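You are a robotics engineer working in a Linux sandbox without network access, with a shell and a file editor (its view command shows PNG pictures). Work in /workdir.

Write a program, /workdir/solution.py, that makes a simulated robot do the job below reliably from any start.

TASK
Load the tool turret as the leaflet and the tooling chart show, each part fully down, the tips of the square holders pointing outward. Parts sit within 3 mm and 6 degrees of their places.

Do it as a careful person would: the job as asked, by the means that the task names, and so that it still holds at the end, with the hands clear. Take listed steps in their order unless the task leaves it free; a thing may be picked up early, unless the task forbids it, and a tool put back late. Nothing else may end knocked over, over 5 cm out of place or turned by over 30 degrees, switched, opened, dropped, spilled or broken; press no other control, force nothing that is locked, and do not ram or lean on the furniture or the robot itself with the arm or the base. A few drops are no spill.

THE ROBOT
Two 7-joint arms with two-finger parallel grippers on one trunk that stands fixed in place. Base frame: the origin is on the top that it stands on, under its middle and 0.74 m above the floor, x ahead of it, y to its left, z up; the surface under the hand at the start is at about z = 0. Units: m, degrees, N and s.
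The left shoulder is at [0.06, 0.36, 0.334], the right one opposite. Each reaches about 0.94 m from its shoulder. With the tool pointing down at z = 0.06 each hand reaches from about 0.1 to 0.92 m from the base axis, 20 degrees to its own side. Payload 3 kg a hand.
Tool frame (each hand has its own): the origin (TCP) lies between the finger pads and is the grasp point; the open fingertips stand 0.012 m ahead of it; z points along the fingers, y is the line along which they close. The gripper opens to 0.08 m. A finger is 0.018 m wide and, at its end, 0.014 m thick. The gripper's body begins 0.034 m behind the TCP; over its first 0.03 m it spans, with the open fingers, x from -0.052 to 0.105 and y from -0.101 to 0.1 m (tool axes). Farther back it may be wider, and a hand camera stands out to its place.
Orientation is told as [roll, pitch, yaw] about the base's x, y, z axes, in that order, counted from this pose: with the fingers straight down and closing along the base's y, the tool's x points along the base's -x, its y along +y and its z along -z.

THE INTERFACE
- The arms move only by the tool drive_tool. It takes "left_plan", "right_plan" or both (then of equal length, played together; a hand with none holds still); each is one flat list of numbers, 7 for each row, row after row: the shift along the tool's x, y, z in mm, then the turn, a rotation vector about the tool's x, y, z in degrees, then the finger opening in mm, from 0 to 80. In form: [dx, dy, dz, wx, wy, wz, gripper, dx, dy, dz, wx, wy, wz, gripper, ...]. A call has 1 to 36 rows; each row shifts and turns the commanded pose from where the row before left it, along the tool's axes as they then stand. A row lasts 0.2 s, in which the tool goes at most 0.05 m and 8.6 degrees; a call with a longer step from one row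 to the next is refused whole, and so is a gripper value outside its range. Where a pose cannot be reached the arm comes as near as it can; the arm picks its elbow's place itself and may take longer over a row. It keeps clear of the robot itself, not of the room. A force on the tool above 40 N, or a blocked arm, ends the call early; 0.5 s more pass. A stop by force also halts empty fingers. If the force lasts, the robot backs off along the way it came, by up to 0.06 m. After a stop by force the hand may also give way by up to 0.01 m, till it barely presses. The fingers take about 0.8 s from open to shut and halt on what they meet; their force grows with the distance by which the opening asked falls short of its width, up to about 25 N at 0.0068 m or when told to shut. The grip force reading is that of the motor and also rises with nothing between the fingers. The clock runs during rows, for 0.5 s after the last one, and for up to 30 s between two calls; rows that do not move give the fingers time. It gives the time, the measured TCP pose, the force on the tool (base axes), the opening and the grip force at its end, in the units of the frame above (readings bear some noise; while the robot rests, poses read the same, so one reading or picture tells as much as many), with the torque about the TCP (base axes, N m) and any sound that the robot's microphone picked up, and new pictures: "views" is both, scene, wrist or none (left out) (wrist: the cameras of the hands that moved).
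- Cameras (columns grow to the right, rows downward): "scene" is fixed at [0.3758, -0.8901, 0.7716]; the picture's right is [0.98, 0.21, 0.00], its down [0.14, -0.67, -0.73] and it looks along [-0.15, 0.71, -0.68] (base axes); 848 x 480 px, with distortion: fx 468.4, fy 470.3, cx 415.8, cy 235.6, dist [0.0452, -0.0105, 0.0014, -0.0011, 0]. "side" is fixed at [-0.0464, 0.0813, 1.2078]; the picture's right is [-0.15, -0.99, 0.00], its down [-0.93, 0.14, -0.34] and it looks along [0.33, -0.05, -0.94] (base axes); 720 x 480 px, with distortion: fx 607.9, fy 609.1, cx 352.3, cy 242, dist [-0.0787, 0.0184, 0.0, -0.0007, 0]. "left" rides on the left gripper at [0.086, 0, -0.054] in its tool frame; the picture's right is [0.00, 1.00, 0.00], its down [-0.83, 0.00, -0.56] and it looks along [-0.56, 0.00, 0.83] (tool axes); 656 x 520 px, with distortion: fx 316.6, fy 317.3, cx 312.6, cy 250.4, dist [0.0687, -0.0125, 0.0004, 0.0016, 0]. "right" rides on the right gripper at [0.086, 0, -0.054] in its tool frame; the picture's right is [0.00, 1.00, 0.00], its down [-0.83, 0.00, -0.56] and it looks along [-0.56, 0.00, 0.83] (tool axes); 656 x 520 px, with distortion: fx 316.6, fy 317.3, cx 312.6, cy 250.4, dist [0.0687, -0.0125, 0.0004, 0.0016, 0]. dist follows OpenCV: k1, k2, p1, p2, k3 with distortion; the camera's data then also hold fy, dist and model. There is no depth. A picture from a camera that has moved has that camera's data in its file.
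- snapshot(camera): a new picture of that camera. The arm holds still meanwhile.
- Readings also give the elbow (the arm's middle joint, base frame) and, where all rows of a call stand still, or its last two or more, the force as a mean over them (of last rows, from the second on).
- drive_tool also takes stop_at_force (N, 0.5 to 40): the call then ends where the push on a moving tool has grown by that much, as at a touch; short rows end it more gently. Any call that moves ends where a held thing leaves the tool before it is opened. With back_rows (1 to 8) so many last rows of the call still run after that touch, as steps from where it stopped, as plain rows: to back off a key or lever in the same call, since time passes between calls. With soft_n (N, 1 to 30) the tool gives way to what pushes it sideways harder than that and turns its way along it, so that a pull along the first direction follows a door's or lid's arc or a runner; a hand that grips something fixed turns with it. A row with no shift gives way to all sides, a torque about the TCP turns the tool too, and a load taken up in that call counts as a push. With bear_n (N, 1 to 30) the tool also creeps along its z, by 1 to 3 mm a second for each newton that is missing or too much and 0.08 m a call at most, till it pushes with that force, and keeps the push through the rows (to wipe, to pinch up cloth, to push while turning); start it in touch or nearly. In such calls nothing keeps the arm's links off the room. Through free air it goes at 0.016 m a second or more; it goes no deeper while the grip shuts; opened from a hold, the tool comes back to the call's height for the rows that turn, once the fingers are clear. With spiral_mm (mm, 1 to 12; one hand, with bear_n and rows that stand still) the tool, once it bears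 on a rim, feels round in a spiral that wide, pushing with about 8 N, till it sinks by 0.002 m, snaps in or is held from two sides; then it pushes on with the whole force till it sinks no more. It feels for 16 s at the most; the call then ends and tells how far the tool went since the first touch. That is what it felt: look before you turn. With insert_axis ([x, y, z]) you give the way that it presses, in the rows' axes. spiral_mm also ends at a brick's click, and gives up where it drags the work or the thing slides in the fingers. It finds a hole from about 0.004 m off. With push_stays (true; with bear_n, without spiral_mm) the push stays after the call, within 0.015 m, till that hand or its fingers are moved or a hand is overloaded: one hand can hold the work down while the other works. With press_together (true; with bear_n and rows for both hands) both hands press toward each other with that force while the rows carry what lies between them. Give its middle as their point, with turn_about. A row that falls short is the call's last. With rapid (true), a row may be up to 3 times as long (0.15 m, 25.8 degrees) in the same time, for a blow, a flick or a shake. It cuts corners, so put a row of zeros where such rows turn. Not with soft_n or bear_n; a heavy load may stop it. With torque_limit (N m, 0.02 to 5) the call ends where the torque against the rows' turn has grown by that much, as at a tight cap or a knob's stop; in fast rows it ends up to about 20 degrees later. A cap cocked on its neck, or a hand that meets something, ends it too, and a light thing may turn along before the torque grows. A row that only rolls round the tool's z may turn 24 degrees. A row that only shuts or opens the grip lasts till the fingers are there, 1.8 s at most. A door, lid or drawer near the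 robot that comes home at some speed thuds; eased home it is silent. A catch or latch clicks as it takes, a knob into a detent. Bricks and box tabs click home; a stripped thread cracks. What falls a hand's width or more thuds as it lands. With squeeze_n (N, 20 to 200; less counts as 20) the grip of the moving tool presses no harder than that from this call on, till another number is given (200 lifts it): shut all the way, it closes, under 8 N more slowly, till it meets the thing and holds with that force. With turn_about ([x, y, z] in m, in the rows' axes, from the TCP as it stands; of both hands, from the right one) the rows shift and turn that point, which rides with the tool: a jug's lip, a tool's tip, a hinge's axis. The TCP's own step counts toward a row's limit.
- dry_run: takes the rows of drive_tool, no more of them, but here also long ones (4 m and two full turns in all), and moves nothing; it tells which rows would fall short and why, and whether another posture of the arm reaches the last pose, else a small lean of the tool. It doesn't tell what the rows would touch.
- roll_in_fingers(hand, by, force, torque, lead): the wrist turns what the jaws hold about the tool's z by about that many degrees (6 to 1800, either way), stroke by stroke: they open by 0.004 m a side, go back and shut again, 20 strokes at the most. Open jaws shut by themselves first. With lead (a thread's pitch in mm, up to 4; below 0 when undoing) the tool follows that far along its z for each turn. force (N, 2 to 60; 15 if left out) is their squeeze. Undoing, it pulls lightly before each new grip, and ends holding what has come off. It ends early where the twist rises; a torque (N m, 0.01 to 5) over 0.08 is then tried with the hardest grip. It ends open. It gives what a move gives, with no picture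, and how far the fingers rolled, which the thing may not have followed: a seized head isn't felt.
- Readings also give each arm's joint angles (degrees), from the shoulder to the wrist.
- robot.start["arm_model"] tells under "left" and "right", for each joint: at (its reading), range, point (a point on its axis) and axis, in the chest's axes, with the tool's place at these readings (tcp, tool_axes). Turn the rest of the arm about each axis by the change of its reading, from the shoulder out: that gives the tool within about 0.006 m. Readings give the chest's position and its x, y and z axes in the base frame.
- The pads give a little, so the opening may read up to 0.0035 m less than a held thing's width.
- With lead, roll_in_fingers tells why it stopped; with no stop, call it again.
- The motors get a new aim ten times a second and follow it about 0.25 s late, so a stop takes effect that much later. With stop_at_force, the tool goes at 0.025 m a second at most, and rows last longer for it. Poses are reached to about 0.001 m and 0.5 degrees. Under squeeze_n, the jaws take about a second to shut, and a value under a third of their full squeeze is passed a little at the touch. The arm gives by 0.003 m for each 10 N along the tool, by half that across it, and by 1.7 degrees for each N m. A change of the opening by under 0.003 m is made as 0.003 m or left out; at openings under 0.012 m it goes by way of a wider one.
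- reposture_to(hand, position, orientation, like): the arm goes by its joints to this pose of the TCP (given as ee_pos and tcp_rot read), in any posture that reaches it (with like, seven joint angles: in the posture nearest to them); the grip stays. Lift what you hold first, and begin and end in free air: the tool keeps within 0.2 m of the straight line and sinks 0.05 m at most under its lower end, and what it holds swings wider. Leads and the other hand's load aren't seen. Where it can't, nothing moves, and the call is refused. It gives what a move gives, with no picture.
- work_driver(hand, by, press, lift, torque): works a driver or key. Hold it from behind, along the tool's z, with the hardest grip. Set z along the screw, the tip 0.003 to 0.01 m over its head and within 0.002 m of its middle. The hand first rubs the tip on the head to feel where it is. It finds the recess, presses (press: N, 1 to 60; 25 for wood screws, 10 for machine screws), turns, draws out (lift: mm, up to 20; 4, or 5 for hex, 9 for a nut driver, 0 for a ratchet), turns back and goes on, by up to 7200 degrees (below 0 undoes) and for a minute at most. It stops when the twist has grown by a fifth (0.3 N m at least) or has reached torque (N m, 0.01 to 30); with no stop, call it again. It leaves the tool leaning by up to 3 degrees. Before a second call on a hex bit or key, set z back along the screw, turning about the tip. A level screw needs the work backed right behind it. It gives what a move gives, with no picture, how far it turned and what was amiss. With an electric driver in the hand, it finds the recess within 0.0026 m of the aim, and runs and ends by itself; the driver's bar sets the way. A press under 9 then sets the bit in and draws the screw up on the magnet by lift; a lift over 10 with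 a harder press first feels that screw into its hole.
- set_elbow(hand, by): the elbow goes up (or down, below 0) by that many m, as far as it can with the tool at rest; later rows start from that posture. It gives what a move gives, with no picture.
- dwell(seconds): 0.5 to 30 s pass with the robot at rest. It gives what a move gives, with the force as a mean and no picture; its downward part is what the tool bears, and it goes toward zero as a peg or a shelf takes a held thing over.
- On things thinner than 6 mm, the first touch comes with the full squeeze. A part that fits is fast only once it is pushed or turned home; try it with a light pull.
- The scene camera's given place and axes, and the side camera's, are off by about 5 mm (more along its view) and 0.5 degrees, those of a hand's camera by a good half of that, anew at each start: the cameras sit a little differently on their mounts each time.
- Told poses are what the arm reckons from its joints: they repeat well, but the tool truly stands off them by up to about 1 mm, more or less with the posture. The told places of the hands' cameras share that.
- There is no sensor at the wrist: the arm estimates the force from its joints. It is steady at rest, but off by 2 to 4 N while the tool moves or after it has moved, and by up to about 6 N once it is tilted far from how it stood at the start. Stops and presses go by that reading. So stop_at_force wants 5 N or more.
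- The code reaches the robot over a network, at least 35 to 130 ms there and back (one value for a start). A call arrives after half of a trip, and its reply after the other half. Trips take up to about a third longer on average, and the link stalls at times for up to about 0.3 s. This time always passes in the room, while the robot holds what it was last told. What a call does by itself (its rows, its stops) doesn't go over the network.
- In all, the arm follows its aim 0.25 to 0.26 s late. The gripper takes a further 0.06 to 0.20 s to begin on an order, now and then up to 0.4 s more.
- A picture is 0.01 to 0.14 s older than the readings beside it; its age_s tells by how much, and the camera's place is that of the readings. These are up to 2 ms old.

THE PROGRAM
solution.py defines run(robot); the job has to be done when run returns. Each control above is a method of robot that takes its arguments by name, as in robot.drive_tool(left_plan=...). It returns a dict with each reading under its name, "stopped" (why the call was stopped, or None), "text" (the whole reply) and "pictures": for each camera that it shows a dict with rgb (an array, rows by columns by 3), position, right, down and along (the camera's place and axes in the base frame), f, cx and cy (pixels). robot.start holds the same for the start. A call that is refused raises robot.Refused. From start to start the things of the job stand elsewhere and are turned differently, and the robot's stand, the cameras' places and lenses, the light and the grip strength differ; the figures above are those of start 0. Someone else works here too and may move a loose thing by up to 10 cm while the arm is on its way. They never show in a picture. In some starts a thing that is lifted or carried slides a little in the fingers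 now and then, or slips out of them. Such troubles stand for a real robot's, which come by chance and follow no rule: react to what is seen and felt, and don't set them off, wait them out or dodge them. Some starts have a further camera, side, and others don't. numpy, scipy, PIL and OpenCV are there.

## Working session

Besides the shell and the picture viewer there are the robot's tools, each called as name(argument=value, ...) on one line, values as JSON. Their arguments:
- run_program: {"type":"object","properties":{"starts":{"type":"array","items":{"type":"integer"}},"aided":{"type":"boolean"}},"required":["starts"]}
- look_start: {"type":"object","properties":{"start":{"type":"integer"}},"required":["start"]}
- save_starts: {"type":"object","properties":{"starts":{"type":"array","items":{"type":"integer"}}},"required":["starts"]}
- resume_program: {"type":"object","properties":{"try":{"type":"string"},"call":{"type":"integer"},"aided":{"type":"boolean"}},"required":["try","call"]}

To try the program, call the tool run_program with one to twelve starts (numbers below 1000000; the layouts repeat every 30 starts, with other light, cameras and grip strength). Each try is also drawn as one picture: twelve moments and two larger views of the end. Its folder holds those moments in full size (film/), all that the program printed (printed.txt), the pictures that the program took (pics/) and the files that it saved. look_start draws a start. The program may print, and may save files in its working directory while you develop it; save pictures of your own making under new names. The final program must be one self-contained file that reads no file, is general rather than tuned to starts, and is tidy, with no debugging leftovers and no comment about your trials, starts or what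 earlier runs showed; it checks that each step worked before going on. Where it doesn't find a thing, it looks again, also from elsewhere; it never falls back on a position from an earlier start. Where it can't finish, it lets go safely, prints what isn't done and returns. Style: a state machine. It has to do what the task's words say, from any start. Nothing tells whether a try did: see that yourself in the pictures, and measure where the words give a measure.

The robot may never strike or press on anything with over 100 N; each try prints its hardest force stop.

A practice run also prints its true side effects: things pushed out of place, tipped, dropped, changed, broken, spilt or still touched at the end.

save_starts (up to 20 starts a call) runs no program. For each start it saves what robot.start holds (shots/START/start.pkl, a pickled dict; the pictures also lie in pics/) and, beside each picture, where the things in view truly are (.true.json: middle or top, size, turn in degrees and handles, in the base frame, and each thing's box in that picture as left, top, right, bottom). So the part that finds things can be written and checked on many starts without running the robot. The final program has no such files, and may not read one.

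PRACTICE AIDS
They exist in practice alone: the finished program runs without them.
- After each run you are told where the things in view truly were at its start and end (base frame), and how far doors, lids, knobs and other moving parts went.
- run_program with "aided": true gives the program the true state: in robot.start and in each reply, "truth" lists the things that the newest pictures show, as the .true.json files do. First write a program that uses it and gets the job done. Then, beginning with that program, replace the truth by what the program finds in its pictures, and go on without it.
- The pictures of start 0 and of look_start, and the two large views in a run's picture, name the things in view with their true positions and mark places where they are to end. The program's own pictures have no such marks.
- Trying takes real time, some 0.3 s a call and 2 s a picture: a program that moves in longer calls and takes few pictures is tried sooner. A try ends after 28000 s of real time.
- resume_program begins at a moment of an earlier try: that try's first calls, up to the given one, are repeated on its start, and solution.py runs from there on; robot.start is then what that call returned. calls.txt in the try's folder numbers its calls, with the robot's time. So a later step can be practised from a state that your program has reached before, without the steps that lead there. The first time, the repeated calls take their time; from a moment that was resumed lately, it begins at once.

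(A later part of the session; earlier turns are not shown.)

```bash
cd /workdir; cat src/p3_arm.py src/p4_vision.py
```

```text
# ---------------------------------------------------------------------------------- the robot

DOWN = np.diag([-1.0, 1.0, -1.0])                         # the tool's axes at roll = pitch = yaw = 0
CAMERA = frame((0.086, 0, -0.054), turn(1, rad(-34.2)) @ turn(2, np.pi / 2))
WIDEST = 0.08
PAD = 0.003                                               # the pads' middle lies so far ahead of the TCP
HAND_BODY = [Solid(oblong(-0.023, 0.023, -0.104, 0.104, 0.006), -0.125, -0.034),
             box(-0.053, -0.02, -0.019, 0.019, -0.08, -0.043),
             profile_xz([(0.098, -0.046), (0.072, -0.064), (0.086, -0.083), (0.112, -0.066)], 0.014),
             profile_xz([(0.03, -0.087), (0.03, -0.098), (0.08, -0.077), (0.076, -0.066)], 0.006),
             Solid(0.046, -0.16, -0.105), box(-0.03, 0.03, -0.1, 0.1, -0.152, -0.108)]
BODY_POINTS = np.vstack([solid.surface(spacing) for solid, spacing
                         in zip(HAND_BODY, (0.011, 0.01, 0.01, 0.012, 0.018, 0.025))])
HAND_BALLS = np.array([(0, y, z) for y in (-0.075, -0.025, 0.025, 0.075) for z in (-0.06, -0.115)]
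                      + [(0.09, 0, -0.064), (0.05, 0, -0.08), (-0.03, 0, -0.06), (0, -0.04, -0.01), (0, 0.04, -0.01)])
HAND_RADII = np.array([0.038] * 8 + [0.025, 0.025, 0.032, 0.03, 0.03])

# Balls that fill the right arm's links: the joint, from, to, radius. The left arm is its mirror image.
LINKS = [(0, (0, 0, -0.19), (0, 0, -0.12), 0.058), (0, (0, -0.02, -0.09), (0, -0.07, 0), 0.06),
         (1, (0, 0.07, 0), (0, 0.02, 0.09), 0.06), (1, (0, 0, 0.12), (0, 0, 0.23), 0.06),
         (2, (0, 0, 0.24), (0.0825, 0.052, 0.316), 0.061), (3, (0, -0.052, 0), (-0.0825, 0, 0.09), 0.061),
         (4, (0, 0, -0.28), (0, 0, -0.215), 0.058), (4, (0, 0.04, -0.18), (0, 0.085, -0.09), 0.04),
         (4, (0, 0.08, -0.03), (0, 0.06, 0), 0.052), (5, (0, 0, 0), (-0.088, 0, 0), 0.05),
         (5, (-0.088, 0, -0.045), (-0.088, 0, 0.06), 0.047)]
BALL_JOINT = np.repeat([link[0] for link in LINKS], 3)
BALL_PLACE = np.vstack([np.linspace(link[1], link[2], 3) for link in LINKS])
BALL_RADII = np.r_[np.repeat([link[3] for link in LINKS], 3), HAND_RADII]
TRUNK, FOREARM, MOVING_LINKS = slice(0, 12), slice(21, None), slice(6, len(BALL_JOINT))
UPPER_ARM, LOWER_ARM, WRIST = np.array([0.0825, 0, 0.316]), np.array([-0.0825, 0, 0.384]), np.array([-0.088, 0, 0.207])


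def fingers(opening):
    """The solids of both fingers in the tool frame."""
    solids = []
    for side in (turn(2, np.pi / 2), turn(2, -np.pi / 2)):
        pose = frame(side @ (X * opening / 2), side @ turn(0, np.pi / 2))
        solids += [Solid([(0, -0.006), (0.0145, -0.006), (0.0145, 0.012), (0, 0.012)], -0.009, 0.009, pose=pose),
                   Solid([(0.006, -0.034), (0.027, -0.034), (0.027, -0.027), (0.0145, -0.006), (0.004, -0.006)],
                         -0.0105, 0.0105, pose=pose)]
    return solids


@functools.cache
def finger_points(opening):
    return np.vstack([solid.surface(0.005) for solid in fingers(opening)])


def tool_axes(pitch, yaw):
    return turn(2, yaw) @ turn(1, pitch) @ DOWN


def looking(target, distance, yaw, dip):
    """The tool pose whose camera looks at the target, toward yaw and so far below the horizon."""
    axes = tool_axes(dip - rad(55.8), yaw) @ CAMERA[:3, :3]
    return frame(target - distance * axes[:, 2], axes) @ inverse(CAMERA)


class Arm:
    """Kinematics and state of one arm."""

    def __init__(self, name, start):
        model = start["arm_model"][name]
        self.name = name
        self.side = 1 if name == "left" else -1
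        self.shoulder = np.add(start["chest position"], model["point"][0])
        self.low, self.high = rad(model["range"]).T
        self.signs = np.array([-self.side, 1] * 3 + [-self.side])
        self.mirror = np.array([1, -self.side, 1])
        self.mount = np.eye(4)                            # correction of the camera's told pose
        self.white = None                                 # how the camera shows a grey as light as the bench
        self.asked = WIDEST                               # the opening last asked for
        self.load = None                                  # the part in the fingers, in the tool frame
        self.barred = []                                  # postures to which no way was found
        self.read(start)

    def read(self, reply):
        def value(key):
            return np.array(reply[f"{self.name}_{key}"], float)
        self.pose = frame(value("ee_pos"), Rotation.from_euler("xyz", value("tcp_rot"), True).as_matrix() @ DOWN)
        self.joints, self.force, self.opening = rad(value("joint angles")), value("force"), float(value("width"))

    def chain(self, joints):
        """Origins and axes of the seven links; the last is the tool."""
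        angles = np.moveaxis(joints * self.signs, -1, 0)
        axes = list(itertools.accumulate((turn(2 - i % 2, a) for i, a in enumerate(angles)), np.matmul))
        elbow = self.shoulder + axes[2] @ UPPER_ARM
        wrist = elbow + axes[3] @ LOWER_ARM
        shoulder = np.broadcast_to(self.shoulder, elbow.shape)
        return np.stack([shoulder] * 3 + [elbow, wrist, wrist, wrist + axes[5] @ WRIST], -2), np.stack(axes, -3)

    def tool(self, joints):
        origins, axes = self.chain(joints)
        return frame(origins[..., 6, :], axes[..., 6, :, :])

    def balls(self, joints):
        origins, axes = self.chain(joints)
        links = origins[..., BALL_JOINT, :] + np.einsum("...kij,kj->...ki", axes[..., BALL_JOINT, :, :],
                                                       BALL_PLACE * self.mirror)
        return np.concatenate([links, apply(frame(origins[..., 6, :], axes[..., 6, :, :]), HAND_BALLS)], -2)

    def slack(self, joints):
        """How far each joint is from its nearer end."""
        return np.minimum(joints - self.low, self.high - joints)

    def postures(self, pose, count=110):
        """Joint angles that reach the pose, for a sweep of the last joint."""
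        q7 = np.linspace(self.low[6], self.high[6], count) * self.signs[6]
        hand = pose[:3, :3] @ turn(2, -q7)
        span = pose[:3, 3] - hand @ WRIST - self.shoulder
        bend = (norm(span) ** 2 - UPPER_ARM @ UPPER_ARM - LOWER_ARM @ LOWER_ARM) / (2 * norm(UPPER_ARM) * norm(LOWER_ARM))
        q4 = np.arccos(np.clip(bend, -1, 1)) + angle_between(UPPER_ARM, LOWER_ARM)
        in_forearm = turn(1, -q4) @ UPPER_ARM + LOWER_ARM
        in_hand = np.einsum("nji,nj->ni", hand, span)
        sine = -in_hand[:, 1] / in_forearm[:, 0]
        valid = (abs(bend) < 1) & (abs(sine) < 1)
        first = np.arcsin(np.clip(sine, -1, 1))
        found = []
        for q5 in (first, np.copysign(np.pi, first) - first):
            q6 = np.arctan2(in_forearm[:, 0] * np.cos(q5), in_forearm[:, 2]) - np.arctan2(in_hand[:, 0], in_hand[:, 2])
            q6 = (q6 + np.pi / 2) % (2 * np.pi) - np.pi / 2
            upper = hand @ turn(1, -q6) @ turn(2, -q5) @ turn(1, -q4)
            for way in (1, -1):
                joints = self.signs * np.c_[np.arctan2(way * upper[:, 1, 2], way * upper[:, 0, 2]),
                                            way * np.arccos(np.clip(upper[:, 2, 2], -1, 1)),
                                            np.arctan2(way * upper[:, 2, 1], -way * upper[:, 2, 0]), q4, q5, q6, q7]
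                found.append(joints[valid & (self.slack(joints).min(1) > rad(1))])
        return np.vstack(found)

    def follow(self, joints, poses):
        """The joint angles along a way of the tool, from each of the given postures, with least motion."""
        path = []
        for pose in poses:
            for _ in range(2):
                origins, axes = self.chain(joints)
                lines = np.stack([axes[..., i, :, 2 - i % 2] for i in range(7)], -2) * self.signs[:, None]
                jacobian = np.concatenate([np.cross(lines, origins[..., 6:, :] - origins), lines], -1)
                error = np.concatenate([pose[..., :3, 3] - origins[..., 6, :],
                                        rotvec(pose[..., :3, :3] @ np.swapaxes(axes[..., 6, :, :], -1, -2))], -1)
                square = np.swapaxes(jacobian, -1, -2) @ jacobian + 1e-6 * np.eye(6)
                joints = joints + (jacobian @ np.linalg.solve(square, error[..., None]))[..., 0]
            path.append(joints)
        return np.stack(path, -2)

    def own_gap(self, balls):
        """The gap between the forearm and hand and the arm's own shoulder."""
        gaps = norm(balls[..., FOREARM, None, :] - balls[..., None, TRUNK, :])
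        return (gaps - BALL_RADII[FOREARM, None] - BALL_RADII[TRUNK]).min((-1, -2))



# ------------------------------------------------------------------------------------ vision

# Ranges of lightness, warmth and greenness: logarithms, against a grey as light as the bench.
COLOURS = {"any": ((-9, 9), (-9, 9), (-9, 9)),
           "bench": ((-1.3, 0.6), (-0.52, -0.21), (-0.1, 0.1)),
           "black": ((-9, -0.25), (-0.21, 0.35), (-0.15, 0.15)),
           "dark": ((-9, -1.0), (-0.36, 0.35), (-0.2, 0.2)),
           "sheen": ((-1.2, 0.05), (-0.15, 0.1), (-0.08, 0.06)),
           "grey": ((-0.6, 0.6), (-0.21, 0.06), (-0.08, 0.06)),
           "metal": ((-1.3, 2), (-0.21, 0.11), (-0.08, 0.06)),
           "steel": ((-0.8, 2), (-0.27, 0.14), (-0.08, 0.06)),
           "cream": ((-0.9, 1.1), (0.12, 0.36), (0.02, 0.13)),
           "paper": ((0.15, 1.2), (0.0, 0.15), (-0.04, 0.04)),
           "red": ((-9, 2), (0.35, 9), (-9, -0.18)),
           "gold": ((-1.7, 2), (0.42, 9), (0.04, 9)),
           "brown": ((-9, 0.0), (0.08, 9), (-0.05, 9)),
           "blue": ((-2, 2), (-9, -0.62), (-0.15, 0.25))}
SHADES = np.array([(1 / 3, 1 / 3, 1 / 3), (1, 0, -1), (-0.5, 1, -0.5)], np.float32)
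BENCH_TINT = np.exp([-0.178, 0, 0.178])

# The ways in which a pose may change, as shifts and turns of a telling size.
ON_THE_LEVEL = np.diag([1, 1, 0, 0, 0, 20.0])[[0, 1, 5]]
ANY_WAY = np.diag([1, 1, 1, 30, 30, 30.0])


@functools.cache
def flag(colours):
    """The bits that stand for the colours named."""
    return np.uint16(sum(1 << list(COLOURS).index(name) for name in colours.split()))


def moved(pose, pivot, six):
    """The pose after a turn about its point `pivot` and a shift, both along the base's axes."""
    change = twist(six)
    place = (pose[..., :3, :3] @ pivot + pose[..., :3, 3])
    return frame(place) @ change @ frame(-place) @ pose


def paint(solids, cameras, rays):
    """Depth and colour flag of the nearest solid along the rays of the cameras."""
    depth, flags = np.float32(np.inf), np.uint16(0)
    for solid in solids:
        entry = solid.entry(cameras, rays)
        depth, flags = np.minimum(depth, entry), np.where(entry < depth, flag(solid.colour), flags)
    return depth, flags


class View:
    """An undistorted picture of a hand camera, without what the arms hide."""

    def __init__(self, arm, other, picture):
        self.arm, self.tool = arm, arm.pose
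        axes = np.column_stack([picture[key] for key in ("right", "down", "along")])
        self.told = frame(picture["position"], Rotation.from_matrix(axes).as_matrix())
        self.focal = np.array([picture["f"], picture.get("fy", picture["f"])])
        self.centre = np.array([picture["cx"], picture["cy"]])
        lens = np.vstack([np.c_[np.diag(self.focal), self.centre], Z])
        rgb = np.asarray(picture["rgb"], np.uint8)
        self.size = np.array(rgb.shape[1::-1])
        source = cv2.initUndistortRectifyMap(lens, np.array(picture.get("dist", [0] * 5), float), None, lens,
                                             rgb.shape[1::-1], cv2.CV_32FC2)[0]
        self.rgb = cv2.remap(rgb, source, None, cv2.INTER_CUBIC)
        hidden = ((source < 2) | (source > self.size - 3)).any(2).astype(np.uint8)
        hidden[[0, -1]] = hidden[:, [0, -1]] = 1
        self.fingers = Kind("fingers", fingers(arm.opening))
        for solid in self.fingers.solids * (not arm.load) + [box(-0.024, 0.024, -0.1, 0.1, -0.036, -0.0345)]:
            corners = cv2.convexHull(self.project(apply(arm.pose, solid.vertices)).astype(np.int32))
            cv2.fillConvexPoly(hidden, corners, 1)
        balls = np.vstack([arm.balls(arm.joints)[:21], other.balls(other.joints)])
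        for ball, radius in zip(balls, np.r_[BALL_RADII[:21], BALL_RADII]):
            rim = ball + radius * SPHERE
            if self.depth(rim).min() > 0.03:
                cv2.fillConvexPoly(hidden, cv2.convexHull(self.project(rim).astype(np.int32)), 1)
        self.open = cv2.dilate(hidden, np.ones((7, 7))) == 0
        self.flags = self.shades = None

    @property
    def pose(self):
        return self.told @ self.arm.mount

    def develop(self):
        """Sorts the pixels into colours, by the camera's white balance."""
        image = cv2.GaussianBlur(self.rgb.astype(np.float32), (0, 0), 0.7) / self.arm.white.astype(np.float32)
        shades = np.log(cv2.GaussianBlur(image, (0, 0), 0.7) + 0.04) @ SHADES.T
        self.flags = np.zeros(self.open.shape, np.uint16)
        for name, ranges in COLOURS.items():
            low, high = np.array(ranges, float).T
            self.flags[self.open & (cv2.inRange(shades, low, high) > 0)] |= flag(name)
        self.shades = image @ (SHADES.T * np.float32([1, 1.5, 1.5]))

    def depth(self, points):
        return (points - self.pose[:3, 3]) @ self.pose[:3, 2]

    def project(self, points):
        pose = self.pose
        local = (points - pose[:3, 3]) @ pose[:3, :3]
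        return local[..., :2] / np.maximum(local[..., 2:], 0.005) * self.focal + self.centre

    def rays(self, pixels):
        return np.vstack([((pixels - self.centre) / self.focal).T, np.ones(len(pixels))]).astype(np.float32)

    def flags_at(self, pixels):
        """Colour flags; 0 where the picture shows nothing."""
        u, v = np.moveaxis(np.clip(pixels + 0.5, 0, self.size - 1).astype(int), -1, 0)
        return self.flags[v, u]

    def across(self, things, pixels):
        """The things that may show at these pixels, each with the camera's pose in its frame."""
        for thing in things + [Thing(self.fingers, self.tool)]:
            corners = apply(thing.pose, thing.kind.vertices)
            depths, outline = self.depth(corners), self.project(corners)
            if depths.max() > 0 and (depths.min() < 0.01 or ((outline.max(0) > pixels.min(0) - 5)
                                                             & (outline.min(0) < pixels.max(0) + 5)).all()):
                yield thing, inverse(thing.pose) @ self.pose

    def expect(self, things, pixels):
        """Depth and colour flag that the things would give at these pixels."""
        rays = self.rays(pixels)
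        depth, flags = np.full(len(pixels), np.inf), np.full(len(pixels), flag("any"))
        for thing, camera in self.across(things, pixels):
            entry, colour = paint(thing.kind.solids + thing.kind.faces, camera, rays)
            colour = flag("any") if thing.kind in BOARDS else colour
            depth, flags = np.minimum(depth, entry), np.where(entry < depth, colour, flags)
        return depth, flags

    def shows(self, thing, things):
        """Whether a good share of the thing is seen, from near enough and steeply enough to place it."""
        sight = self.pose[:3, 3] - thing.middle
        if sight @ sight > 0.65 * sight[2]:
            return False
        corners = thing.kind.vertices
        points = apply(thing.pose, corners[corners[:, 2] > 0.4 * thing.kind.length])
        pixels, depths = self.project(points), self.depth(points)
        hiding = self.expect([other for other in things if other is not thing], pixels)[0]
        return ((self.flags_at(pixels) > 0) & (depths > 0.03) & (hiding > depths - 0.003)).mean() > 0.4

    def outline(self, thing, things):
        """Points (in the thing's frame) on its visible edges, their normals in the picture, their colours."""
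        found = []
        for solid in thing.kind.solids + thing.kind.faces:
            corners = apply(thing.pose, solid.vertices)
            if self.depth(corners).min() < 0.02:
                continue
            pixels = self.project(corners)
            loop = cv2.convexHull(pixels.astype(np.float32), returnPoints=False)[:, 0]
            loop = np.r_[loop, loop[0]]
            sides = np.diff(pixels[loop], axis=0)
            run = np.r_[0, np.cumsum(norm(sides))]
            at = np.arange(1.0, run[-1], max(3, run[-1] / 90))
            side = sides[np.searchsorted(run, at) - 1]
            found.append(np.column_stack([*(np.interp(at, run, values) for values in solid.vertices[loop].T),
                                          side[:, ::-1] * (1, -1) / norm(side)[:, None], at * 0 + flag(solid.colour)]))
        found = np.vstack(found + [np.zeros((0, 6))])
        found = found[self.flags_at(self.project(apply(thing.pose, found[:, :3]))) > 0]
        if len(found):
            points = apply(thing.pose, found[:, :3])
            pixels, limit = self.project(points), self.depth(points) - 0.001
            visible = np.ones(len(found), bool)
            for other, camera in self.across([thing] + [other for other in things if other is not thing], pixels):
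                for solid in other.kind.solids:
                    visible &= solid.entry(camera, self.rays(pixels), -0.0005 if other is thing else 0.0005) > limit
            found = found[visible]
        return found[:, :3], found[:, 3:5], found[:, 5].astype(np.uint16)


class Edges:
    """The edges that a view shows near the outline of a thing."""

    def __init__(self, view, thing, things, reach):
        self.view = view
        self.points, self.normals, colours = view.outline(thing, things)
        reach = max(2.0, reach * view.focal[0] / max(view.depth(thing.middle), 0.05))
        offsets = np.arange(-int(2 * reach) - 3, int(2 * reach) + 4) / 2
        pixels = view.project(apply(thing.pose, self.points))
        lines = pixels[:, None] + offsets[:, None] * self.normals[:, None]
        along = (self.normals[:, ::-1] * (1, -1))[:, None]
        shades = sum(ndimage.map_coordinates(view.shades, np.broadcast_arrays(
            *np.moveaxis(lines + k * along, -1, 0)[::-1, ..., None], np.arange(3)), order=1, mode="nearest")
            for k in (-1, 0, 1)) / 3
        slopes = norm(shades[:, 2:] - shades[:, :-2])
        before, slope, after = slopes[:, :-2], slopes[:, 1:-1], slopes[:, 2:]
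        inside, outside = (view.flags_at(lines[:, 2:-2] + k * self.normals[:, None]) for k in (-2, 2))
        strength = slope / (shades[:, 2:-2, 0] + 0.15)
        likeness = ((slope >= before) & (slope > after) & (inside > 0) & (outside > 0) & (strength > 0.035)
                    ) * np.where(inside & colours[:, None], 1, 0.3)
        merit = likeness * np.where(outside & colours[:, None], 0.5, 1) * np.sqrt(strength) * np.exp(-(offsets[2:-2] / reach) ** 2)
        best = np.arange(len(pixels)), merit.argmax(1)
        peak = (after - before)[best] / np.maximum(2 * (2 * slope - before - after)[best], 1e-6)
        self.found = pixels + (offsets[2:-2][best[1]] + np.clip(peak, -0.5, 0.5) / 2)[:, None] * self.normals
        self.weights = (merit[best] > 0) * np.minimum(strength[best] / 0.12, 1)
        self.likeness, self.slack = likeness[best], reach / 4

    def errors(self, pose):
        """How many pixels the edges lie outside the outline of the thing at that pose."""
        return ((self.found - self.view.project(apply(pose, self.points))) * self.normals).sum(1)

    def met(self, pose):
        """How well, from 0 to 1, each point of that outline lies on an edge."""
        return self.weights * self.likeness * np.exp(-(self.errors(pose) / self.slack) ** 2 / 8)


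def adjust(edges, poses, count):
    """Parameters, of about unit size, for which poses(parameters) make the outlines meet the edges."""
    def errors(parameters):
        return np.concatenate([edge.errors(pose) for edge, pose in zip(edges, poses(parameters))])
    weights = np.concatenate([edge.weights for edge in edges])
    slack = np.concatenate([edge.weights * 0 + edge.slack for edge in edges])
    parameters = np.zeros(count)
    start = errors(parameters)
    slopes = np.column_stack([errors(step) - start for step in np.eye(count) * 0.01]) / 0.01
    for _ in range(8):
        weighted = slopes.T * weights / (1 + ((start + slopes @ parameters) / slack) ** 2)
        parameters = -np.linalg.solve(weighted @ slopes + 2 * np.eye(count), weighted @ start)
    return parameters


def fit(thing, views, things, ways, reach=0.004):
    """Moves the thing in the given ways onto its edges; tells what share of its outline is on one."""
    for reach in np.geomspace(reach, 0.001, 4 + int(reach / 0.008))[:-1].tolist() + [0.001] * 2:
        edges = [Edges(view, thing, things, reach) for view in views]
        def posed(parameters):
            return moved(thing.pose, thing.kind.middle, 0.004 * parameters @ ways)
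        thing.pose = posed(adjust(edges, lambda parameters: itertools.repeat(posed(parameters)), len(ways)))
    met = np.concatenate([edge.met(thing.pose) for edge in edges])
    return met.sum() / (len(met) + 5)


class Patch:
    """The colours that a view shows around a place, and how far known things account for them."""

    def __init__(self, view, place, radius, grain, things):
        rim = np.clip(view.project(place + 1.1 * radius * SPHERE), 0, view.size)
        stride = grain * view.focal[0] / view.depth(place)
        pixels = np.stack(np.meshgrid(*map(np.arange, rim.min(0), rim.max(0), (stride, stride))), -1).reshape(-1, 2)
        rays, local = view.rays(pixels).T, apply(inverse(view.pose), place[None])
        pixels = pixels[(norm(np.cross(rays, local)) < radius * norm(rays)) & (view.flags_at(pixels) > 0)]
        self.camera, self.rays, self.flags = view.pose, view.rays(pixels), view.flags_at(pixels)
        self.depth, expected = view.expect(things, pixels) if len(pixels) else (np.zeros(0), self.flags)
        self.explained = np.float32((self.flags & expected > 0) * np.where(expected == flag("any"), 0.7, 1))

    def tally(self, solids, poses):
        """For each pose: how many samples it covers, matches in colour, and takes from known things."""
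        depth, flags = paint(solids, inverse(poses) @ self.camera, self.rays)
        covered = depth < self.depth
        return np.array([covered.sum(-1), (covered & (flags & self.flags > 0)).sum(-1),
                         covered @ self.explained])


class Evidence:
    """Weighs poses of things near a place against the nearest views that show it."""

    def __init__(self, views, place, radius, grain, things, count):
        around = place + min(radius / 2, 0.15) * SPHERE
        shown = {view: (view.flags_at(view.project(around)) > 0).mean() for view in views if view.depth(place) > 0.04}
        self.views = sorted((view for view in shown if shown[view] > 0.3),
                            key=lambda view: norm(view.pose[:3, 3] - place) / shown[view])[:count]
        self.patches = [Patch(view, place, radius, grain, things) for view in self.views]
        self.grain = grain

    def weigh(self, solids, poses):
        """The area that poses would newly explain, the share of it in their own area, and their colour match."""
        covered, matched, taken = sum((patch.tally(solids, poses) for patch in self.patches), np.zeros((3, len(poses))))
        return ((matched - taken - 0.15 * (covered - matched)) * self.grain ** 2,
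                (matched - taken) / (covered + 8), matched / (covered + 8))

    def climb(self, kind, poses, ways, step, chance):
        """The best pose that random steps of dwindling length lead to from the given ones."""
        for keep in (6, 4, 3, 2, 2, 2, 1, 1, 1, 1):
            changes = chance.normal(0, step, (len(poses), 8 + 16 // len(poses), len(ways))) @ ways
            changes[:, 0] = 0
            tries = moved(poses[:, None], kind.key.middle, changes)
            gains = self.weigh(kind.solids + kind.faces[:2] * (kind in PARTS), tries.reshape(-1, 4, 4))[0].reshape(len(poses), -1)
            poses = tries[np.arange(len(poses)), gains.argmax(1)][np.argsort(-gains.max(1))[:keep]]
            step *= 0.76
        return poses[0]
```

```bash
cd /workdir; cat src/p5_scene.py
```

```text
# --------------------------------------------------------------------- what is on the bench

CELL = 0.005
GROUND = np.moveaxis(np.mgrid[-0.15:0.9:CELL, -1.0:1.0:CELL], 0, -1)


class Verdict(namedtuple("Verdict", "gain support match edges")):
    """The area that a thing newly explains; the shares of its area that it does, and that have its colours;
    and the share of its outline that lies on edges."""

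    @property
    def convincing(self):
        return self.support > 0.25 and self.match > 0.6 and self.edges > 0.28

    @property
    def plausible(self):
        return self.match > 0.25 and self.edges > 0.26


def share_out(finds, wanted):
    """The things that suit the wanted kinds best, one of each find: {kind: (worth, thing)}."""
    worths = np.reshape([[find.get(kind, [0])[0] for kind in wanted] for find in finds], (len(finds), len(wanted)))
    return [finds[row][wanted[column]][1] for row, column in zip(*linear_sum_assignment(worths, maximize=True))
            if worths[row, column] > 0]


class Scene:
    """The things that are known, and the search for them in the views."""

    def __init__(self, arms):
        self.arms = arms
        self.things = [Thing(MAST)] + [Thing(FOOT, frame(arm.shoulder * (1, 1, 0))) for arm in arms]
        self.bench = None
        self.chance = np.random.default_rng(0)

    def all(self, *kinds):
        return [thing for thing in self.things if thing.kind in kinds]

    def without(self, *things):
        return [thing for thing in self.things if thing not in things]

    def scenery(self, *ignored):
        return self.without(*ignored) + ([self.bench] if self.bench else [])

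    def missing(self):
        return PARTS + FURNITURE - Counter(thing.kind for thing in self.things)

    def balance(self, views):
        """Takes each camera's white balance from the commonest colour on the bench before the robot."""
        places = at_height(np.mgrid[0.05:0.55:0.01, -0.45:0.45:0.01].reshape(2, -1).T, 0)
        for arm in self.arms:
            samples = []
            for view in (view for view in views if view.arm is arm):
                u, v = np.clip(view.project(places), 0, view.size - 1).astype(int).T
                samples.append(cv2.blur(view.rgb, (5, 5))[v, u][view.open[v, u]])
            samples = np.vstack(samples) + 1.0
            warmth = np.log(samples[:, 0] / samples[:, 2])
            counts, bounds = np.histogram(warmth, 100)
            commonest = bounds[ndimage.gaussian_filter1d(counts * 1.0, 1).argmax():][:2].mean()
            arm.white = np.median(samples[abs(warmth - commonest) < 0.07], 0) / BENCH_TINT
        for view in views:
            view.develop()

    def votes(self, views, colour, heights, blur):
        """For cells at these heights: how much of what is seen there has the colour, with no known cause."""
        seen, agreed = np.zeros((2, len(heights), GROUND.size // 2), np.float32)
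        for view in views:
            coarse = np.moveaxis(np.mgrid[0:view.size[0] + 4:4, 0:view.size[1] + 4:4], 0, -1)
            depth, expected = (values.reshape(coarse.shape[:2]) for values in view.expect(self.scenery(), coarse.reshape(-1, 2)))
            for layer, height in enumerate(heights):
                places = at_height(GROUND.reshape(-1, 2), height)
                pixels = view.project(places)
                shown = np.flatnonzero(view.flags_at(pixels))
                flags, cells = view.flags_at(pixels[shown]), tuple((pixels[shown] / 4 + 0.5).astype(int).T)
                clear = depth[cells] > view.depth(places[shown])
                news = (flags & expected[cells] == 0) | (self.bench is None)
                seen[layer, shown] += clear & (news | (expected[cells] != flag("any")))
                agreed[layer, shown] += clear & news & (flags & flag(colour) > 0)
        seen, agreed = ndimage.gaussian_filter(np.reshape([seen, agreed], (2, -1, *GROUND.shape[:2])), blur / CELL, axes=(2, 3))
        return agreed / (seen + 0.5)

    def find_bench(self, views):
        top = ndimage.binary_opening(self.votes(views, "bench", [0], CELL)[0] > 0.35, iterations=4)
        labels = ndimage.label(top)[0]
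        if not labels.any():
            raise Trouble("the bench is not to be seen")
        (x0, y0), (x1, y1) = np.percentile(GROUND[labels == np.bincount(labels[top]).argmax()], (0, 100), 0)
        self.bench = Thing(Kind("bench", [box(x0 + 0.015, x1 - 0.015, y0 + 0.015, y1 - 0.015, -0.001, 0, "bench")]))
        self.things.append(Thing(Kind("back wall", [box(x1, x1 + 0.1, y0, y1, 0, 0.9)])))

    def level(self, place):
        """The height of the bench, or of the turret or stand on it, under the place."""
        above = frame((*place[:2], 0.2), DOWN)
        return max([0] + [0.2 - float(paint(thing.kind.solids, inverse(thing.pose) @ above, np.float32(Z[:, None]))[0][0])
                          for thing in self.all(TURRET, HOLDER_STAND, TOOL_STAND)])

    def leads(self, kind, views):
        """The likeliest places for the key solid of a thing of that kind."""
        heights = [0.012, 0.028, 0.044, 0.06, 0.078] if kind in PARTS else [min(kind.length, DECK) - 0.002]
        blur = np.clip(kind.key.radius * 0.4, CELL * 0.6, 0.035)
        votes = self.votes(views, kind.key.colour.split()[0], heights, blur) * (self.bench.kind.key.sideways(GROUND) < 0)
        best = votes.max(0)
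        peaks = (best == ndimage.maximum_filter(best, int(3 * blur / CELL) + 3)) & (best > 0.18)
        places = np.c_[GROUND[peaks], np.array(heights)[votes.argmax(0)[peaks]]]
        return places[np.argsort(-best[peaks])[:12]]

    def evidence(self, kind, views, place, spread, ignored=(), fineness=1):
        grain = np.sqrt(kind.size * min(kind.key.radius, kind.size)) / 9 / fineness
        return Evidence(views, place, kind.size + spread, grain, self.scenery(*ignored), 5 if kind.size < 0.045 else 8)

    def match(self, thing, views):
        """The share of the thing's area in the views that has its colours; 1 if none shows it."""
        evidence = self.evidence(thing.kind, views, thing.middle, 0.003, [thing])
        return evidence.weigh(thing.kind.solids, thing.pose[None])[2][0] if evidence.views else 1

    def guesses(self, kind, views, place):
        """Things of that kind near the place, one for each way to rest that the colours speak for."""
        spread = max(0.012, kind.size * 0.4)
        evidence = self.evidence(kind, views, place, spread + norm(kind.key.middle - kind.middle))
        level = self.level(place) if kind in PARTS else 0
        poses = []
        for axes in kind.rests:
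            upright = abs(axes[2, 2]) > 0.99
            yaws = np.arange(1 if upright and kind.symmetric else 12) * np.pi / 6
            if kind in BOARDS:
                yaws = np.linspace(-0.5, 0.5, 12)
            ways = ON_THE_LEVEL * (1, 1, 1, 1, 1, 0.035 / kind.size)
            poses.append(evidence.climb(kind, kind.resting(place[:2], turn(2, yaws) @ axes, level),
                                        ways[:2] if len(yaws) == 1 else ways, spread / 1.5, self.chance))
            if evidence.weigh(kind.solids, poses[0][None])[1][0] > 0.8:
                break
        gains, supports, _ = evidence.weigh(kind.solids, np.array(poses))
        things = [Thing(kind, pose) for pose, gain, support in zip(poses, gains, supports)
                  if gain > 0.5 * gains.max() and support > 0.2]
        for thing in things:
            if thing.axis[2] > 0.99:
                self.choose_spin(thing, views, {TURRET: 8, SQUARE: 4}.get(kind, 1))
        return things

    def choose_spin(self, thing, views, count):
        """Picks the best of so many turns of the thing about its own axis."""
        if count > 1:
            poses = thing.pose @ spun(np.arange(count) * 2 * np.pi / count)
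            evidence = self.evidence(thing.kind, views, thing.middle, 0.02, [thing], 3)
            thing.pose = poses[evidence.weigh(thing.kind.solids + thing.kind.faces, poses)[0].argmax()]

    def find_tip(self, holder, views):
        """Turns a square holder by quarters if its tip plainly points another way; tells whether it did."""
        others = self.without(holder) + [Thing(BLOCK, holder.pose)]
        poses = holder.pose @ spun(np.arange(4) * np.pi / 2)
        scores = [sum((Edges(view, Thing(TIP, pose), others, 0.0015).met(pose) - 0.3).sum() for view in views) for pose in poses]
        best = np.argmax(np.add(scores, (5, 0, 0, 0)))
        holder.pose = poses[best]
        return best > 0

    def judge(self, thing, views, ways=ON_THE_LEVEL):
        """Fits the thing to its edges in the views, and tells how well they bear it out."""
        views = self.evidence(thing.kind, views, thing.middle, 0.01, [thing]).views
        if not views:
            return Verdict(0, 0, 0, 0)
        edges = fit(thing, views, self.things, ways, 0.04 if thing.kind in BOARDS else 0.003 + 0.05 * thing.kind.size)
        if thing.kind is SQUARE and edges > 0.22 and self.find_tip(thing, views):
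            edges = fit(thing, views, self.things, ways, 0.002)
        evidence = self.evidence(thing.kind, views, thing.middle, 0.003, [thing], 1.5)
        return Verdict(*np.ravel(evidence.weigh(thing.kind.solids + thing.kind.faces, thing.pose[None])), edges)

    def overlaps(self, thing):
        points = apply(thing.pose, thing.kind.surface if thing.kind in PARTS else thing.kind.middle[None])
        return any((other.distance(points) < -0.004).mean() > 0.15 for other in self.without(thing))

    def search_furniture(self, views):
        for kinds in ([TURRET], BOARDS, [HOLDER_STAND], [TOOL_STAND]):
            self.search_at_rest(kinds, views)

    def search_parts(self, views):
        self.search_sockets(views, [DRILL, BORING_BAR, REAMER], TOOL_STAND)
        for kinds in ([ROUND, SQUARE], [STOP], [STOPPER], [SLEEVE], [DRILL], [BORING_BAR, REAMER]):
            self.search_sockets(views, kinds, TURRET, ROUND, SLEEVE, HOLDER_STAND, TOOL_STAND)
            self.search_at_rest(kinds, views)

    def search_at_rest(self, kinds, views):
        """Follows the leads for missing things that look alike, and shares them out among the kinds."""
        wanted = [kind for kind in kinds for _ in range(self.missing()[kind])]
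        kinds, known, finds = list(dict.fromkeys(wanted)), list(self.things), []
        for place in itertools.chain(*(self.leads(kind, views) for kind in kinds)):
            if len(finds) > len(wanted) + 1 or min(thing.distance(place[None])[0] for thing in self.things) < 0.003:
                continue
            near = self.evidence(kinds[0], views, place, 0.02).views
            find = {}
            for thing in itertools.chain(*(self.guesses(kind, near, place) for kind in kinds)):
                verdict = self.judge(thing, near)
                trace("lead", thing, verdict)
                worth = verdict.gain * verdict.edges ** 2 * (1.1 if thing.axis[2] > 0.99 else 1)
                if verdict.convincing and not self.overlaps(thing) and worth > find.get(thing.kind, [0])[0]:
                    find[thing.kind] = worth, thing
            if find:
                finds.append(find)
                self.things.append(max(find.values(), key=lambda option: option[0])[1])
        self.things[:] = known
        for thing in share_out(finds, wanted):
            self.things.append(thing)
            self.settle(thing, views)

    def settle(self, thing, views):
        """Fits a thing at rest to its edges; a part is let lean where that fits clearly better."""
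        level, rest = self.judge(thing, views), thing.pose
        evidence = self.evidence(thing.kind, views, thing.middle, 0.006, [thing], 1.5)
        if thing.kind not in PARTS or len(evidence.views) < 2:
            return level
        thing.pose = evidence.climb(thing.kind, rest[None], ANY_WAY * (1, 1, 1, 2, 2, 1), 0.002, self.chance)
        leaning = self.judge(thing, views, ANY_WAY)
        trace("settle", thing, level, leaning)
        if angle_between(thing.axis, rest[:3, 2]) > rad(5) and leaning.edges > level.edges + 0.04:
            return leaning
        thing.pose = rest
        return level

    def is_free(self, host, socket):
        mouth = apply(host.pose, np.array([(socket.x, socket.y, socket.top - 0.003)]))
        return all(thing.distance(mouth)[0] > 0 for thing in self.without(host))

    def carries(self, host):
        """Whether a part sits in one of the host's sockets."""
        return not all(self.is_free(host, socket) for socket in host.kind.sockets)

    def free_seats(self, kind, *hosts):
        """The poses of a part of that kind in the free sockets of upright things of the hosts' kinds."""
        return [host.seat(socket, kind) for host in self.all(*hosts) if host.axis[2] > 0.99
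                for socket in host.kind.sockets if fits(kind, socket) and self.is_free(host, socket)]

    def search_sockets(self, views, kinds, *hosts):
        """Looks for missing parts of these kinds in the sockets of the hosts."""
        wanted = [kind for kind in kinds for _ in range(self.missing()[kind])]
        finds = defaultdict(dict)
        for kind in dict.fromkeys(wanted):
            for seat in self.free_seats(kind, *hosts):
                thing = Thing(kind, seat)
                if self.match(thing, views) < 0.45:
                    continue
                self.choose_spin(thing, views, 1 if kind.symmetric else 24)
                verdict = self.judge(thing, views, 0.3 * ON_THE_LEVEL)
                trace("socket", thing, verdict)
                if verdict.match > 0.5 and verdict.edges > 0.3:
                    thing.pose = frame(seat[:3, 3], thing.pose[:3, :3])
                    finds[tuple(seat[:2, 3].round(2))][kind] = verdict.match * verdict.edges, thing
        self.things += share_out(list(finds.values()), wanted)

    def calibrate(self, views):
        """Finds how each hand camera sits on its mount, from what the views show of turret and stands."""
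        marks = self.all(TURRET, HOLDER_STAND, TOOL_STAND)
        scale = np.r_[[0.004] * 3, [0.008] * 3]
        for reach in (0.006, 0.005, 0.003, 0.002, 0.001):
            pairs = [(view, thing) for view in views for thing in marks
                     if view.depth(thing.middle) > 0.05 and view.flags_at(view.project(thing.middle))]
            edges = [Edges(view, thing, self.things, reach) for view, thing in pairs]
            mounts = [arm.mount for arm in self.arms]

            def posed(parameters):
                for arm, mount, change in zip(self.arms, mounts, parameters[:12].reshape(2, 6)):
                    arm.mount = mount @ twist(change * scale)
                return {thing: moved(thing.pose, thing.kind.middle, 0.004 * change @ ON_THE_LEVEL)
                        for thing, change in zip(marks, parameters[12:].reshape(-1, 3))}

            def poses(parameters):
                new = posed(parameters)
                return [new[thing] for _, thing in pairs]

            for thing, pose in posed(adjust(edges, poses, 12 + 3 * len(marks))).items():
                thing.pose = pose

    def prop_boards(self, views):
        for board in self.all(*BOARDS):
            self.judge(board, views)
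            self.things.append(Thing(prop(board.kind), board.pose))


    def placed(self):
        """The parts that sit in their places, by job."""
        placed = {}
        for turret, job in itertools.product(self.all(TURRET), JOBS):
            seat = loaded(turret, placed)[job].pose
            placed.update((job, part) for part in self.all(job[0]) if sits(part, seat))
        return placed

    def confirm(self, thing, views):
        """Tells whether the thing is still there, and corrects its pose; a seated part can only spin."""
        before, middle, seated = thing.pose, thing.middle, thing in self.placed().values()
        verdict = self.judge(thing, views)
        trace("confirm", thing, verdict, before)
        sights = middle - np.array([view.pose[:3, 3] for view in views])
        aside = (norm(np.cross(sights, thing.middle - middle)) / norm(sights)).max()
        there = verdict.plausible and not (seated and aside > 0.0035)
        if seated or not there:
            thing.pose = before @ spun(there * rotvec((inverse(before) @ thing.pose)[:3, :3])[2])
        return there

    def gone(self, view):
        """The loose things that are plainly not where the view should show them."""
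        return [thing for thing in self.all(*PARTS, HOLDER_STAND, TOOL_STAND)
                if view.depth(thing.middle) < 0.35 and view.shows(thing, self.things)
                and self.match(thing, [view]) < 0.3 and not self.confirm(thing, [view])]

    def review(self, views):
        """Forgets the loose things that the views show to be gone, and searches for all that is missing."""
        for kind in [*PARTS][::-1] + [HOLDER_STAND, TOOL_STAND]:
            for thing in self.all(kind):
                showing = [view for view in views if view.shows(thing, self.things)]
                if showing and not self.carries(thing) and not self.confirm(thing, showing):
                    self.things.remove(thing)
        self.search_furniture(views)
        self.search_parts(views)

    def upside_down(self, thing, view):
        """Whether the thing is a stopper whose flange lies toward the end that was taken for its foot."""
        if thing.kind is not STOPPER:
            return False
        pin, flange = Thing(PIN, thing.pose), Thing(FLANGE, thing.pose)
        ways = ANY_WAY[:3] if abs(thing.axis[2]) > 0.99 else ANY_WAY
        for reach in (0.002, 0.0015, 0.001, 0.0007, 0.0007):
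            def poses(parameters):
                changes = 0.004 * parameters[1:] @ ways
                return (moved(pin.pose, PIN.middle, changes),
                        moved(flange.pose, PIN.middle, changes) @ frame(0.004 * parameters[0] * Z))
            edges = [Edges(view, piece, self.without(thing) + [pin, flange], reach) for piece in (pin, flange)]
            pin.pose, flange.pose = poses(adjust(edges, poses, len(ways) + 1))
        offset = (inverse(pin.pose) @ flange.pose)[2, 3]
        trace("flange", thing, offset)
        return -0.0015 < offset < -0.0002

    def register(self, view, load):
        """Corrects the place of a view by the turret in it; tells by how much its told place was off."""
        turret = self.all(TURRET)[0]
        seen = Thing(TURRET, turret.pose)
        edges = fit(seen, [view], self.without(turret) + [load], ANY_WAY[:3], 0.003)
        error = seen.middle - turret.middle
        trace("register", error, edges)
        if edges < 0.2 or norm(error) > 0.004:
            return np.zeros(3)
        view.told, view.tool = shifted(view.told, -error), shifted(view.tool, -error)
        return error

    def measure(self, load, view):
        """Finds how the load lies in the fingers, between which it can slide and tip; tells whether it did."""
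        x, y, z = view.tool[:3, :3].T
        held, slid = (Thing(load.kind, view.tool @ load.pose) for _ in range(2))
        upward = np.cross(y, held.middle - view.pose[:3, 3])
        verdict = self.judge(held, [view], np.array([np.r_[y, 0 * y], np.r_[upward / norm(upward), 0 * y]]))
        trace("measure", held, verdict, view.tool @ load.pose)
        ways = np.array([np.r_[x, 0 * x], np.r_[z, 0 * z], np.r_[0 * y, 30 * y]])
        if verdict.edges < 0.4:
            slid.pose = shifted(slid.pose, y * (y @ (held.middle - slid.middle)))
            evidence = self.evidence(load.kind, [view], slid.middle, 0.02, fineness=1.5)
            slid.pose = evidence.climb(load.kind, slid.pose[None], ways, 0.006, self.chance)
            other = self.judge(slid, [view], ways)
            trace("measure", slid, other, held.pose)
            if other.edges > verdict.edges + 0.25:
                held, verdict = slid, other
        if verdict.plausible:
            load.pose = inverse(view.tool) @ held.pose
        return verdict.plausible
```

```bash
cd /workdir; cat src/p6_motion.py src/p8_looking.py
```

```text
# ------------------------------------------------------------------------------------ motion

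HOME = rad([-12, -33, -2, 146, -1, 67, -13])
PARK = rad([-65, -30, 0, 135, 0, 75, -13])
JOINT_WEIGHTS = np.array([1, 1, 0.8, 0.8, 0.4, 0.4, 0.25])
TRAVEL_GAP, LINK_GAP = 0.018, 0.012


class Trouble(Exception):
    """A step did not go as planned."""


class NoWay(Trouble):
    """An arm cannot get to a posture; nothing was touched."""


class Rig:
    """The robot, and the moves that keep it clear of the scene."""

    def __init__(self, robot):
        self.robot = robot
        self.arms = [Arm(name, robot.start) for name in ("left", "right")]
        self.scene = Scene(self.arms)

    def other(self, arm):
        return self.arms[arm is self.arms[0]]

    def command(self, control, **arguments):
        """Runs a control and tells why it was stopped, if it was."""
        reply = getattr(self.robot, control)(**arguments)
        for arm in self.arms:
            arm.read(reply)
        return reply["stopped"]

    def drive(self, arm, goal, step=0.03, **options):
        """Takes the tool straight to the goal, and tells why it was stopped, if it was."""
        offset = inverse(arm.pose) @ goal
        count = int(max(norm(offset[:3, 3]) / step, norm(rotvec(offset[:3, :3])) / rad(6))) + 1
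        way = np.concatenate([arm.pose[None], between(arm.pose, goal, count)])
        steps = inverse(way[:-1]) @ way[1:]
        rows = np.c_[steps[:, :3, 3] * 1000, np.degrees(rotvec(steps[:, :3, :3])), np.full(count, arm.asked * 1000)]
        for first in range(0, count, 36):
            stopped = self.command("drive_tool", **{f"{arm.name}_plan": rows[first:first + 36].ravel().tolist()}, **options)
            if stopped:
                return stopped
        return None

    def feel(self, arm, goal, step, force):
        """A straight move that ends at a touch. The force reading drifts, so a stop has to repeat."""
        for attempt in range(4):
            before = arm.pose
            stopped = self.drive(arm, goal, step, stop_at_force=force)
            if not stopped or norm(arm.pose[:3, 3] - goal[:3, 3]) < 0.004 or "left the tool" in stopped:
                break
            if attempt and norm(arm.pose[:3, 3] - before[:3, 3]) < 0.002:
                break
        return stopped

    def glide(self, arm, goal, step=0.03, force=None):
        """A straight move that has to arrive."""
        stopped = self.feel(arm, goal, step, force) if force else self.drive(arm, goal, step)
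        if norm(arm.pose[:3, 3] - goal[:3, 3]) > 0.003:
            if stopped:
                raise Trouble(f"the {arm.name} hand was stopped on its way")
            arm.barred.append(arm.joints)
            raise NoWay(f"the {arm.name} hand does not reach")

    def rise(self, arm, height):
        """Lifts the tool by that much, or as far as the arm follows freely."""
        poses = between(arm.pose, shifted(arm.pose, height * Z), 8)
        way = arm.follow(arm.joints, poses)
        room = self.link_room(arm, way, self.scene.things, self.other(arm).joints)
        free = np.cumprod((arm.slack(way).min(1) > rad(1)) & (room > min(room[0], 0) - 0.004)).sum()
        if free and height > 0.002:
            self.drive(arm, poses[free - 1], 0.015)

    def set_fingers(self, arm, opening):
        arm.asked = min(opening, WIDEST)
        self.command("drive_tool", **{f"{arm.name}_plan": [0.0] * 6 + [arm.asked * 1000]})

    def link_room(self, arm, joints, things, other_joints):
        """By how much the links in each posture are farther from everything than they must be."""
        balls, others = arm.balls(joints), self.other(arm).balls(other_joints)
        apart = (norm(balls[:, 6:, None] - others) - BALL_RADII[6:, None] - BALL_RADII).min((1, 2))
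        clear = clearance(things, balls[:, MOVING_LINKS], BALL_RADII[MOVING_LINKS], 0.08)
        return np.min([clear - LINK_GAP, apart - 0.02, arm.own_gap(balls) + 0.002], 0)

    def room(self, arm, joints):
        """The same for the whole arm, with its fingers and its load, when it travels."""
        things = self.scene.things
        points = [BODY_POINTS, finger_points(round(arm.opening, 3))]
        if arm.load:
            points.append(apply(arm.load.pose, arm.load.kind.surface))
        clear = clearance(things, apply(arm.tool(joints), np.vstack(points)[::2]), enough=TRAVEL_GAP + 0.01)
        return np.minimum(clear - TRAVEL_GAP, self.link_room(arm, joints, things, self.other(arm).joints))

    def route(self, arm, goal, shunned):
        """Postures that lead to the goal on free straight joint moves: a lazily checked road map."""
        nodes = np.array([arm.joints, goal])
        least = np.minimum(self.room(arm, nodes) - 0.003, 0)
        verdicts = {}

        def free(i, j):
            if (i, j) not in verdicts:
                share = np.linspace(0, 1, int(norm((nodes[i] - nodes[j]) * JOINT_WEIGHTS) / 0.035) + 3)
                limit = sum(least[k] * np.clip(1 - abs(share - at) * len(share) / 6, 0, 1)
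                            for k, at in ((i, 0), (j, 1)) if k < 2)
                way = nodes[i] + share[:, None] * (nodes[j] - nodes[i])
                verdicts[i, j] = (not any(norm(way - joints).min() < 0.1 for joints in shunned)
                                  and all((self.room(arm, way[k::3]) >= (limit + 0 * share)[k::3]).all() for k in range(3)))
            return verdicts[i, j]

        raised = [arm.follow(joints, between(pose, shifted(pose, 0.18 * Z), 6))[1::2]
                  for joints, pose in zip(nodes, arm.tool(nodes))]
        fresh = np.vstack(raised + [HOME, PARK])
        for spread in (0.2, 0.3, 0.4, 0.5, 0.7):
            fresh = fresh[(arm.slack(fresh).min(1) > rad(3)) & (abs(fresh[:, 1]) > rad(4)) & (self.room(arm, fresh) > 0)]
            nodes = np.vstack([nodes, fresh])
            costs = norm((nodes[:, None] - nodes) * JOINT_WEIGHTS) + 0.3
            for _ in range(60):
                for (i, j), verdict in verdicts.items():
                    costs[i, j] = costs[j, i] = costs[i, j] * verdict
                before = dijkstra(costs, indices=1, return_predecessors=True)[1]
                path = [0]
                while before[path[-1]] >= 0:
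                    path.append(before[path[-1]])
                if path[-1] != 1:
                    break
                if all(free(*sorted(pair)) for pair in zip(path, path[1:])):
                    return nodes[path[1:]]
            mix = self.scene.chance.dirichlet([0.5] * 3, 24) @ np.array([nodes[0], goal, HOME])
            fresh = mix + self.scene.chance.normal(0, spread, mix.shape)
        arm.barred.append(goal)
        raise NoWay(f"no free way for the {arm.name} arm")

    def legs(self, arm, start, end):
        """Splits a joint move into legs on which the tool goes nearly straight.

        The robot tilts a load the shortest way, whatever the joints would do; so that way has to be theirs, too.
        """
        tools = arm.tool(np.linspace(start, end, 9))
        straight = np.linspace(tools[0], tools[-1], 9)
        bulge = norm((tools - straight)[:, :3, 3]).max()
        sag = straight[:, 2, 3].min() - tools[:, 2, 3].min()
        sway = angle_between(tools[4, 2, :3], straight[4, 2, :3]) if arm.load else 0
        if bulge < 0.09 and sag < 0.025 and sway < rad(2.5) and abs(end - start).max() < rad(110):
            return [end]
        return self.legs(arm, start, (start + end) / 2) + self.legs(arm, (start + end) / 2, end)

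    def travel(self, arm, goal):
        """Takes the arm to a posture through free air."""
        shunned = []
        for _ in range(7):
            path = [arm.joints, *self.route(arm, goal, shunned)]
            for joints in [leg for pair in zip(path, path[1:]) for leg in self.legs(arm, *pair)]:
                if not self.hop(arm, joints):
                    shunned.append((arm.joints + joints) / 2)
                    break
                if abs(arm.joints - joints).max() > rad(12):
                    break
            errors = norm(arm.balls(arm.joints) - arm.balls(goal))
            if errors[MOVING_LINKS].max() < 0.06 and errors[-len(HAND_BALLS):].max() < 0.01:
                return
        arm.barred.append(goal)
        raise NoWay(f"the {arm.name} arm does not get to its posture")

    def hop(self, arm, joints):
        """One leg of a travel, by the joints or else straight; tells whether the robot took it."""
        pose = arm.tool(joints)
        angles = Rotation.from_matrix(pose[:3, :3] @ DOWN).as_euler("xyz", True)
        try:
            stopped = self.command("reposture_to", hand=arm.name, position=pose[:3, 3].tolist(),
                                   orientation=angles.tolist(), like=np.degrees(joints).tolist())
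        except self.robot.Refused:
            way = arm.follow(arm.joints, between(arm.pose, pose, 24))
            if arm.slack(way).min() < rad(1) or self.room(arm, way).min() < -0.006:
                return False
            stopped = self.drive(arm, pose)
        if stopped:
            raise Trouble(f"the {arm.name} arm was stopped ({stopped})")
        return True

    def park(self, arm):
        if abs(arm.joints - PARK).max() > rad(20):
            self.travel(arm, PARK)


# ----------------------------------------------------------------------------------- looking

# The survey's camera places (x, y toward the arm's own side, z), with yaw and dip in degrees.
SURVEY = np.array([(0.2, -0.03, 0.42, -20, 80), (0.22, 0.2, 0.42, -40, 88), (0.33, 0.08, 0.46, 0, 90),
                   (0.44, 0.15, 0.5, 90, 88), (0.44, 0.58, 0.5, 90, 88), (0.34, 0.4, 0.46, 0, 90),
                   (0.18, 0.6, 0.44, 35, 88), (0.3, 0.72, 0.44, 0, 88)])
UNSEEN = Thing(Kind("all that may stand on the bench",
                    [box(0.17, 0.8, -1, 1, 0, 0.27), box(-0.1, 0.2, -1, 1, 0, 0.13), box(0.76, 0.9, -1, 1, 0, 0.9)]))


class Eyes:
    """Takes the hand cameras to where they see what is asked."""

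    def __init__(self, planner):
        self.planner, self.rig, self.scene = planner, planner.rig, planner.scene

    def snap(self, arm):
        view = View(arm, self.rig.other(arm), self.rig.robot.snapshot(camera=arm.name)["pictures"][arm.name])
        if arm.white is not None:
            view.develop()
        trace("snap", view, self.scene)
        return view

    def tour(self, arm, shots):
        """A view for each shot that the arm can get to; a shot is a list of tool poses, the best first."""
        self.rig.park(self.rig.other(arm))
        views = []
        for tools in shots:
            stance = self.planner.viewpoint(arm, tools)
            with contextlib.suppress(NoWay):
                if stance:
                    self.rig.travel(arm, stance.hover)
                    views.append(self.snap(arm))
        return views

    def everywhere(self, scatter=0.0):
        """Views of the whole bench, from the survey's places or scattered about them."""
        views = []
        for arm in self.rig.arms:
            places = SURVEY + scatter * self.scene.chance.normal(0, (0.05, 0.05, 0.03, 30, 8), SURVEY.shape)
            views += self.tour(arm, [looking(np.array([x, y * arm.side, z]), 0, rad(yaw * arm.side), rad(dip))
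                                     for x, y, z, yaw, dip in places])
        return views

    def around(self, place, distance, arm=None):
        """Views of a place from three sides, by the given arm or the nearer one."""
        arm = arm or min(self.rig.arms, key=lambda arm: norm(arm.shoulder - place))
        heading = np.arctan2(*(place - arm.shoulder)[1::-1]) + self.scene.chance.normal(0, 0.15)
        return self.tour(arm, [[looking(place, distance * far, heading + rad(side + swing), rad(dip))
                                for far in (1, 1.3) for dip in (58, 72) for swing in (0, 20, -20)]
                               for side in (-80, 0, 80)])
```

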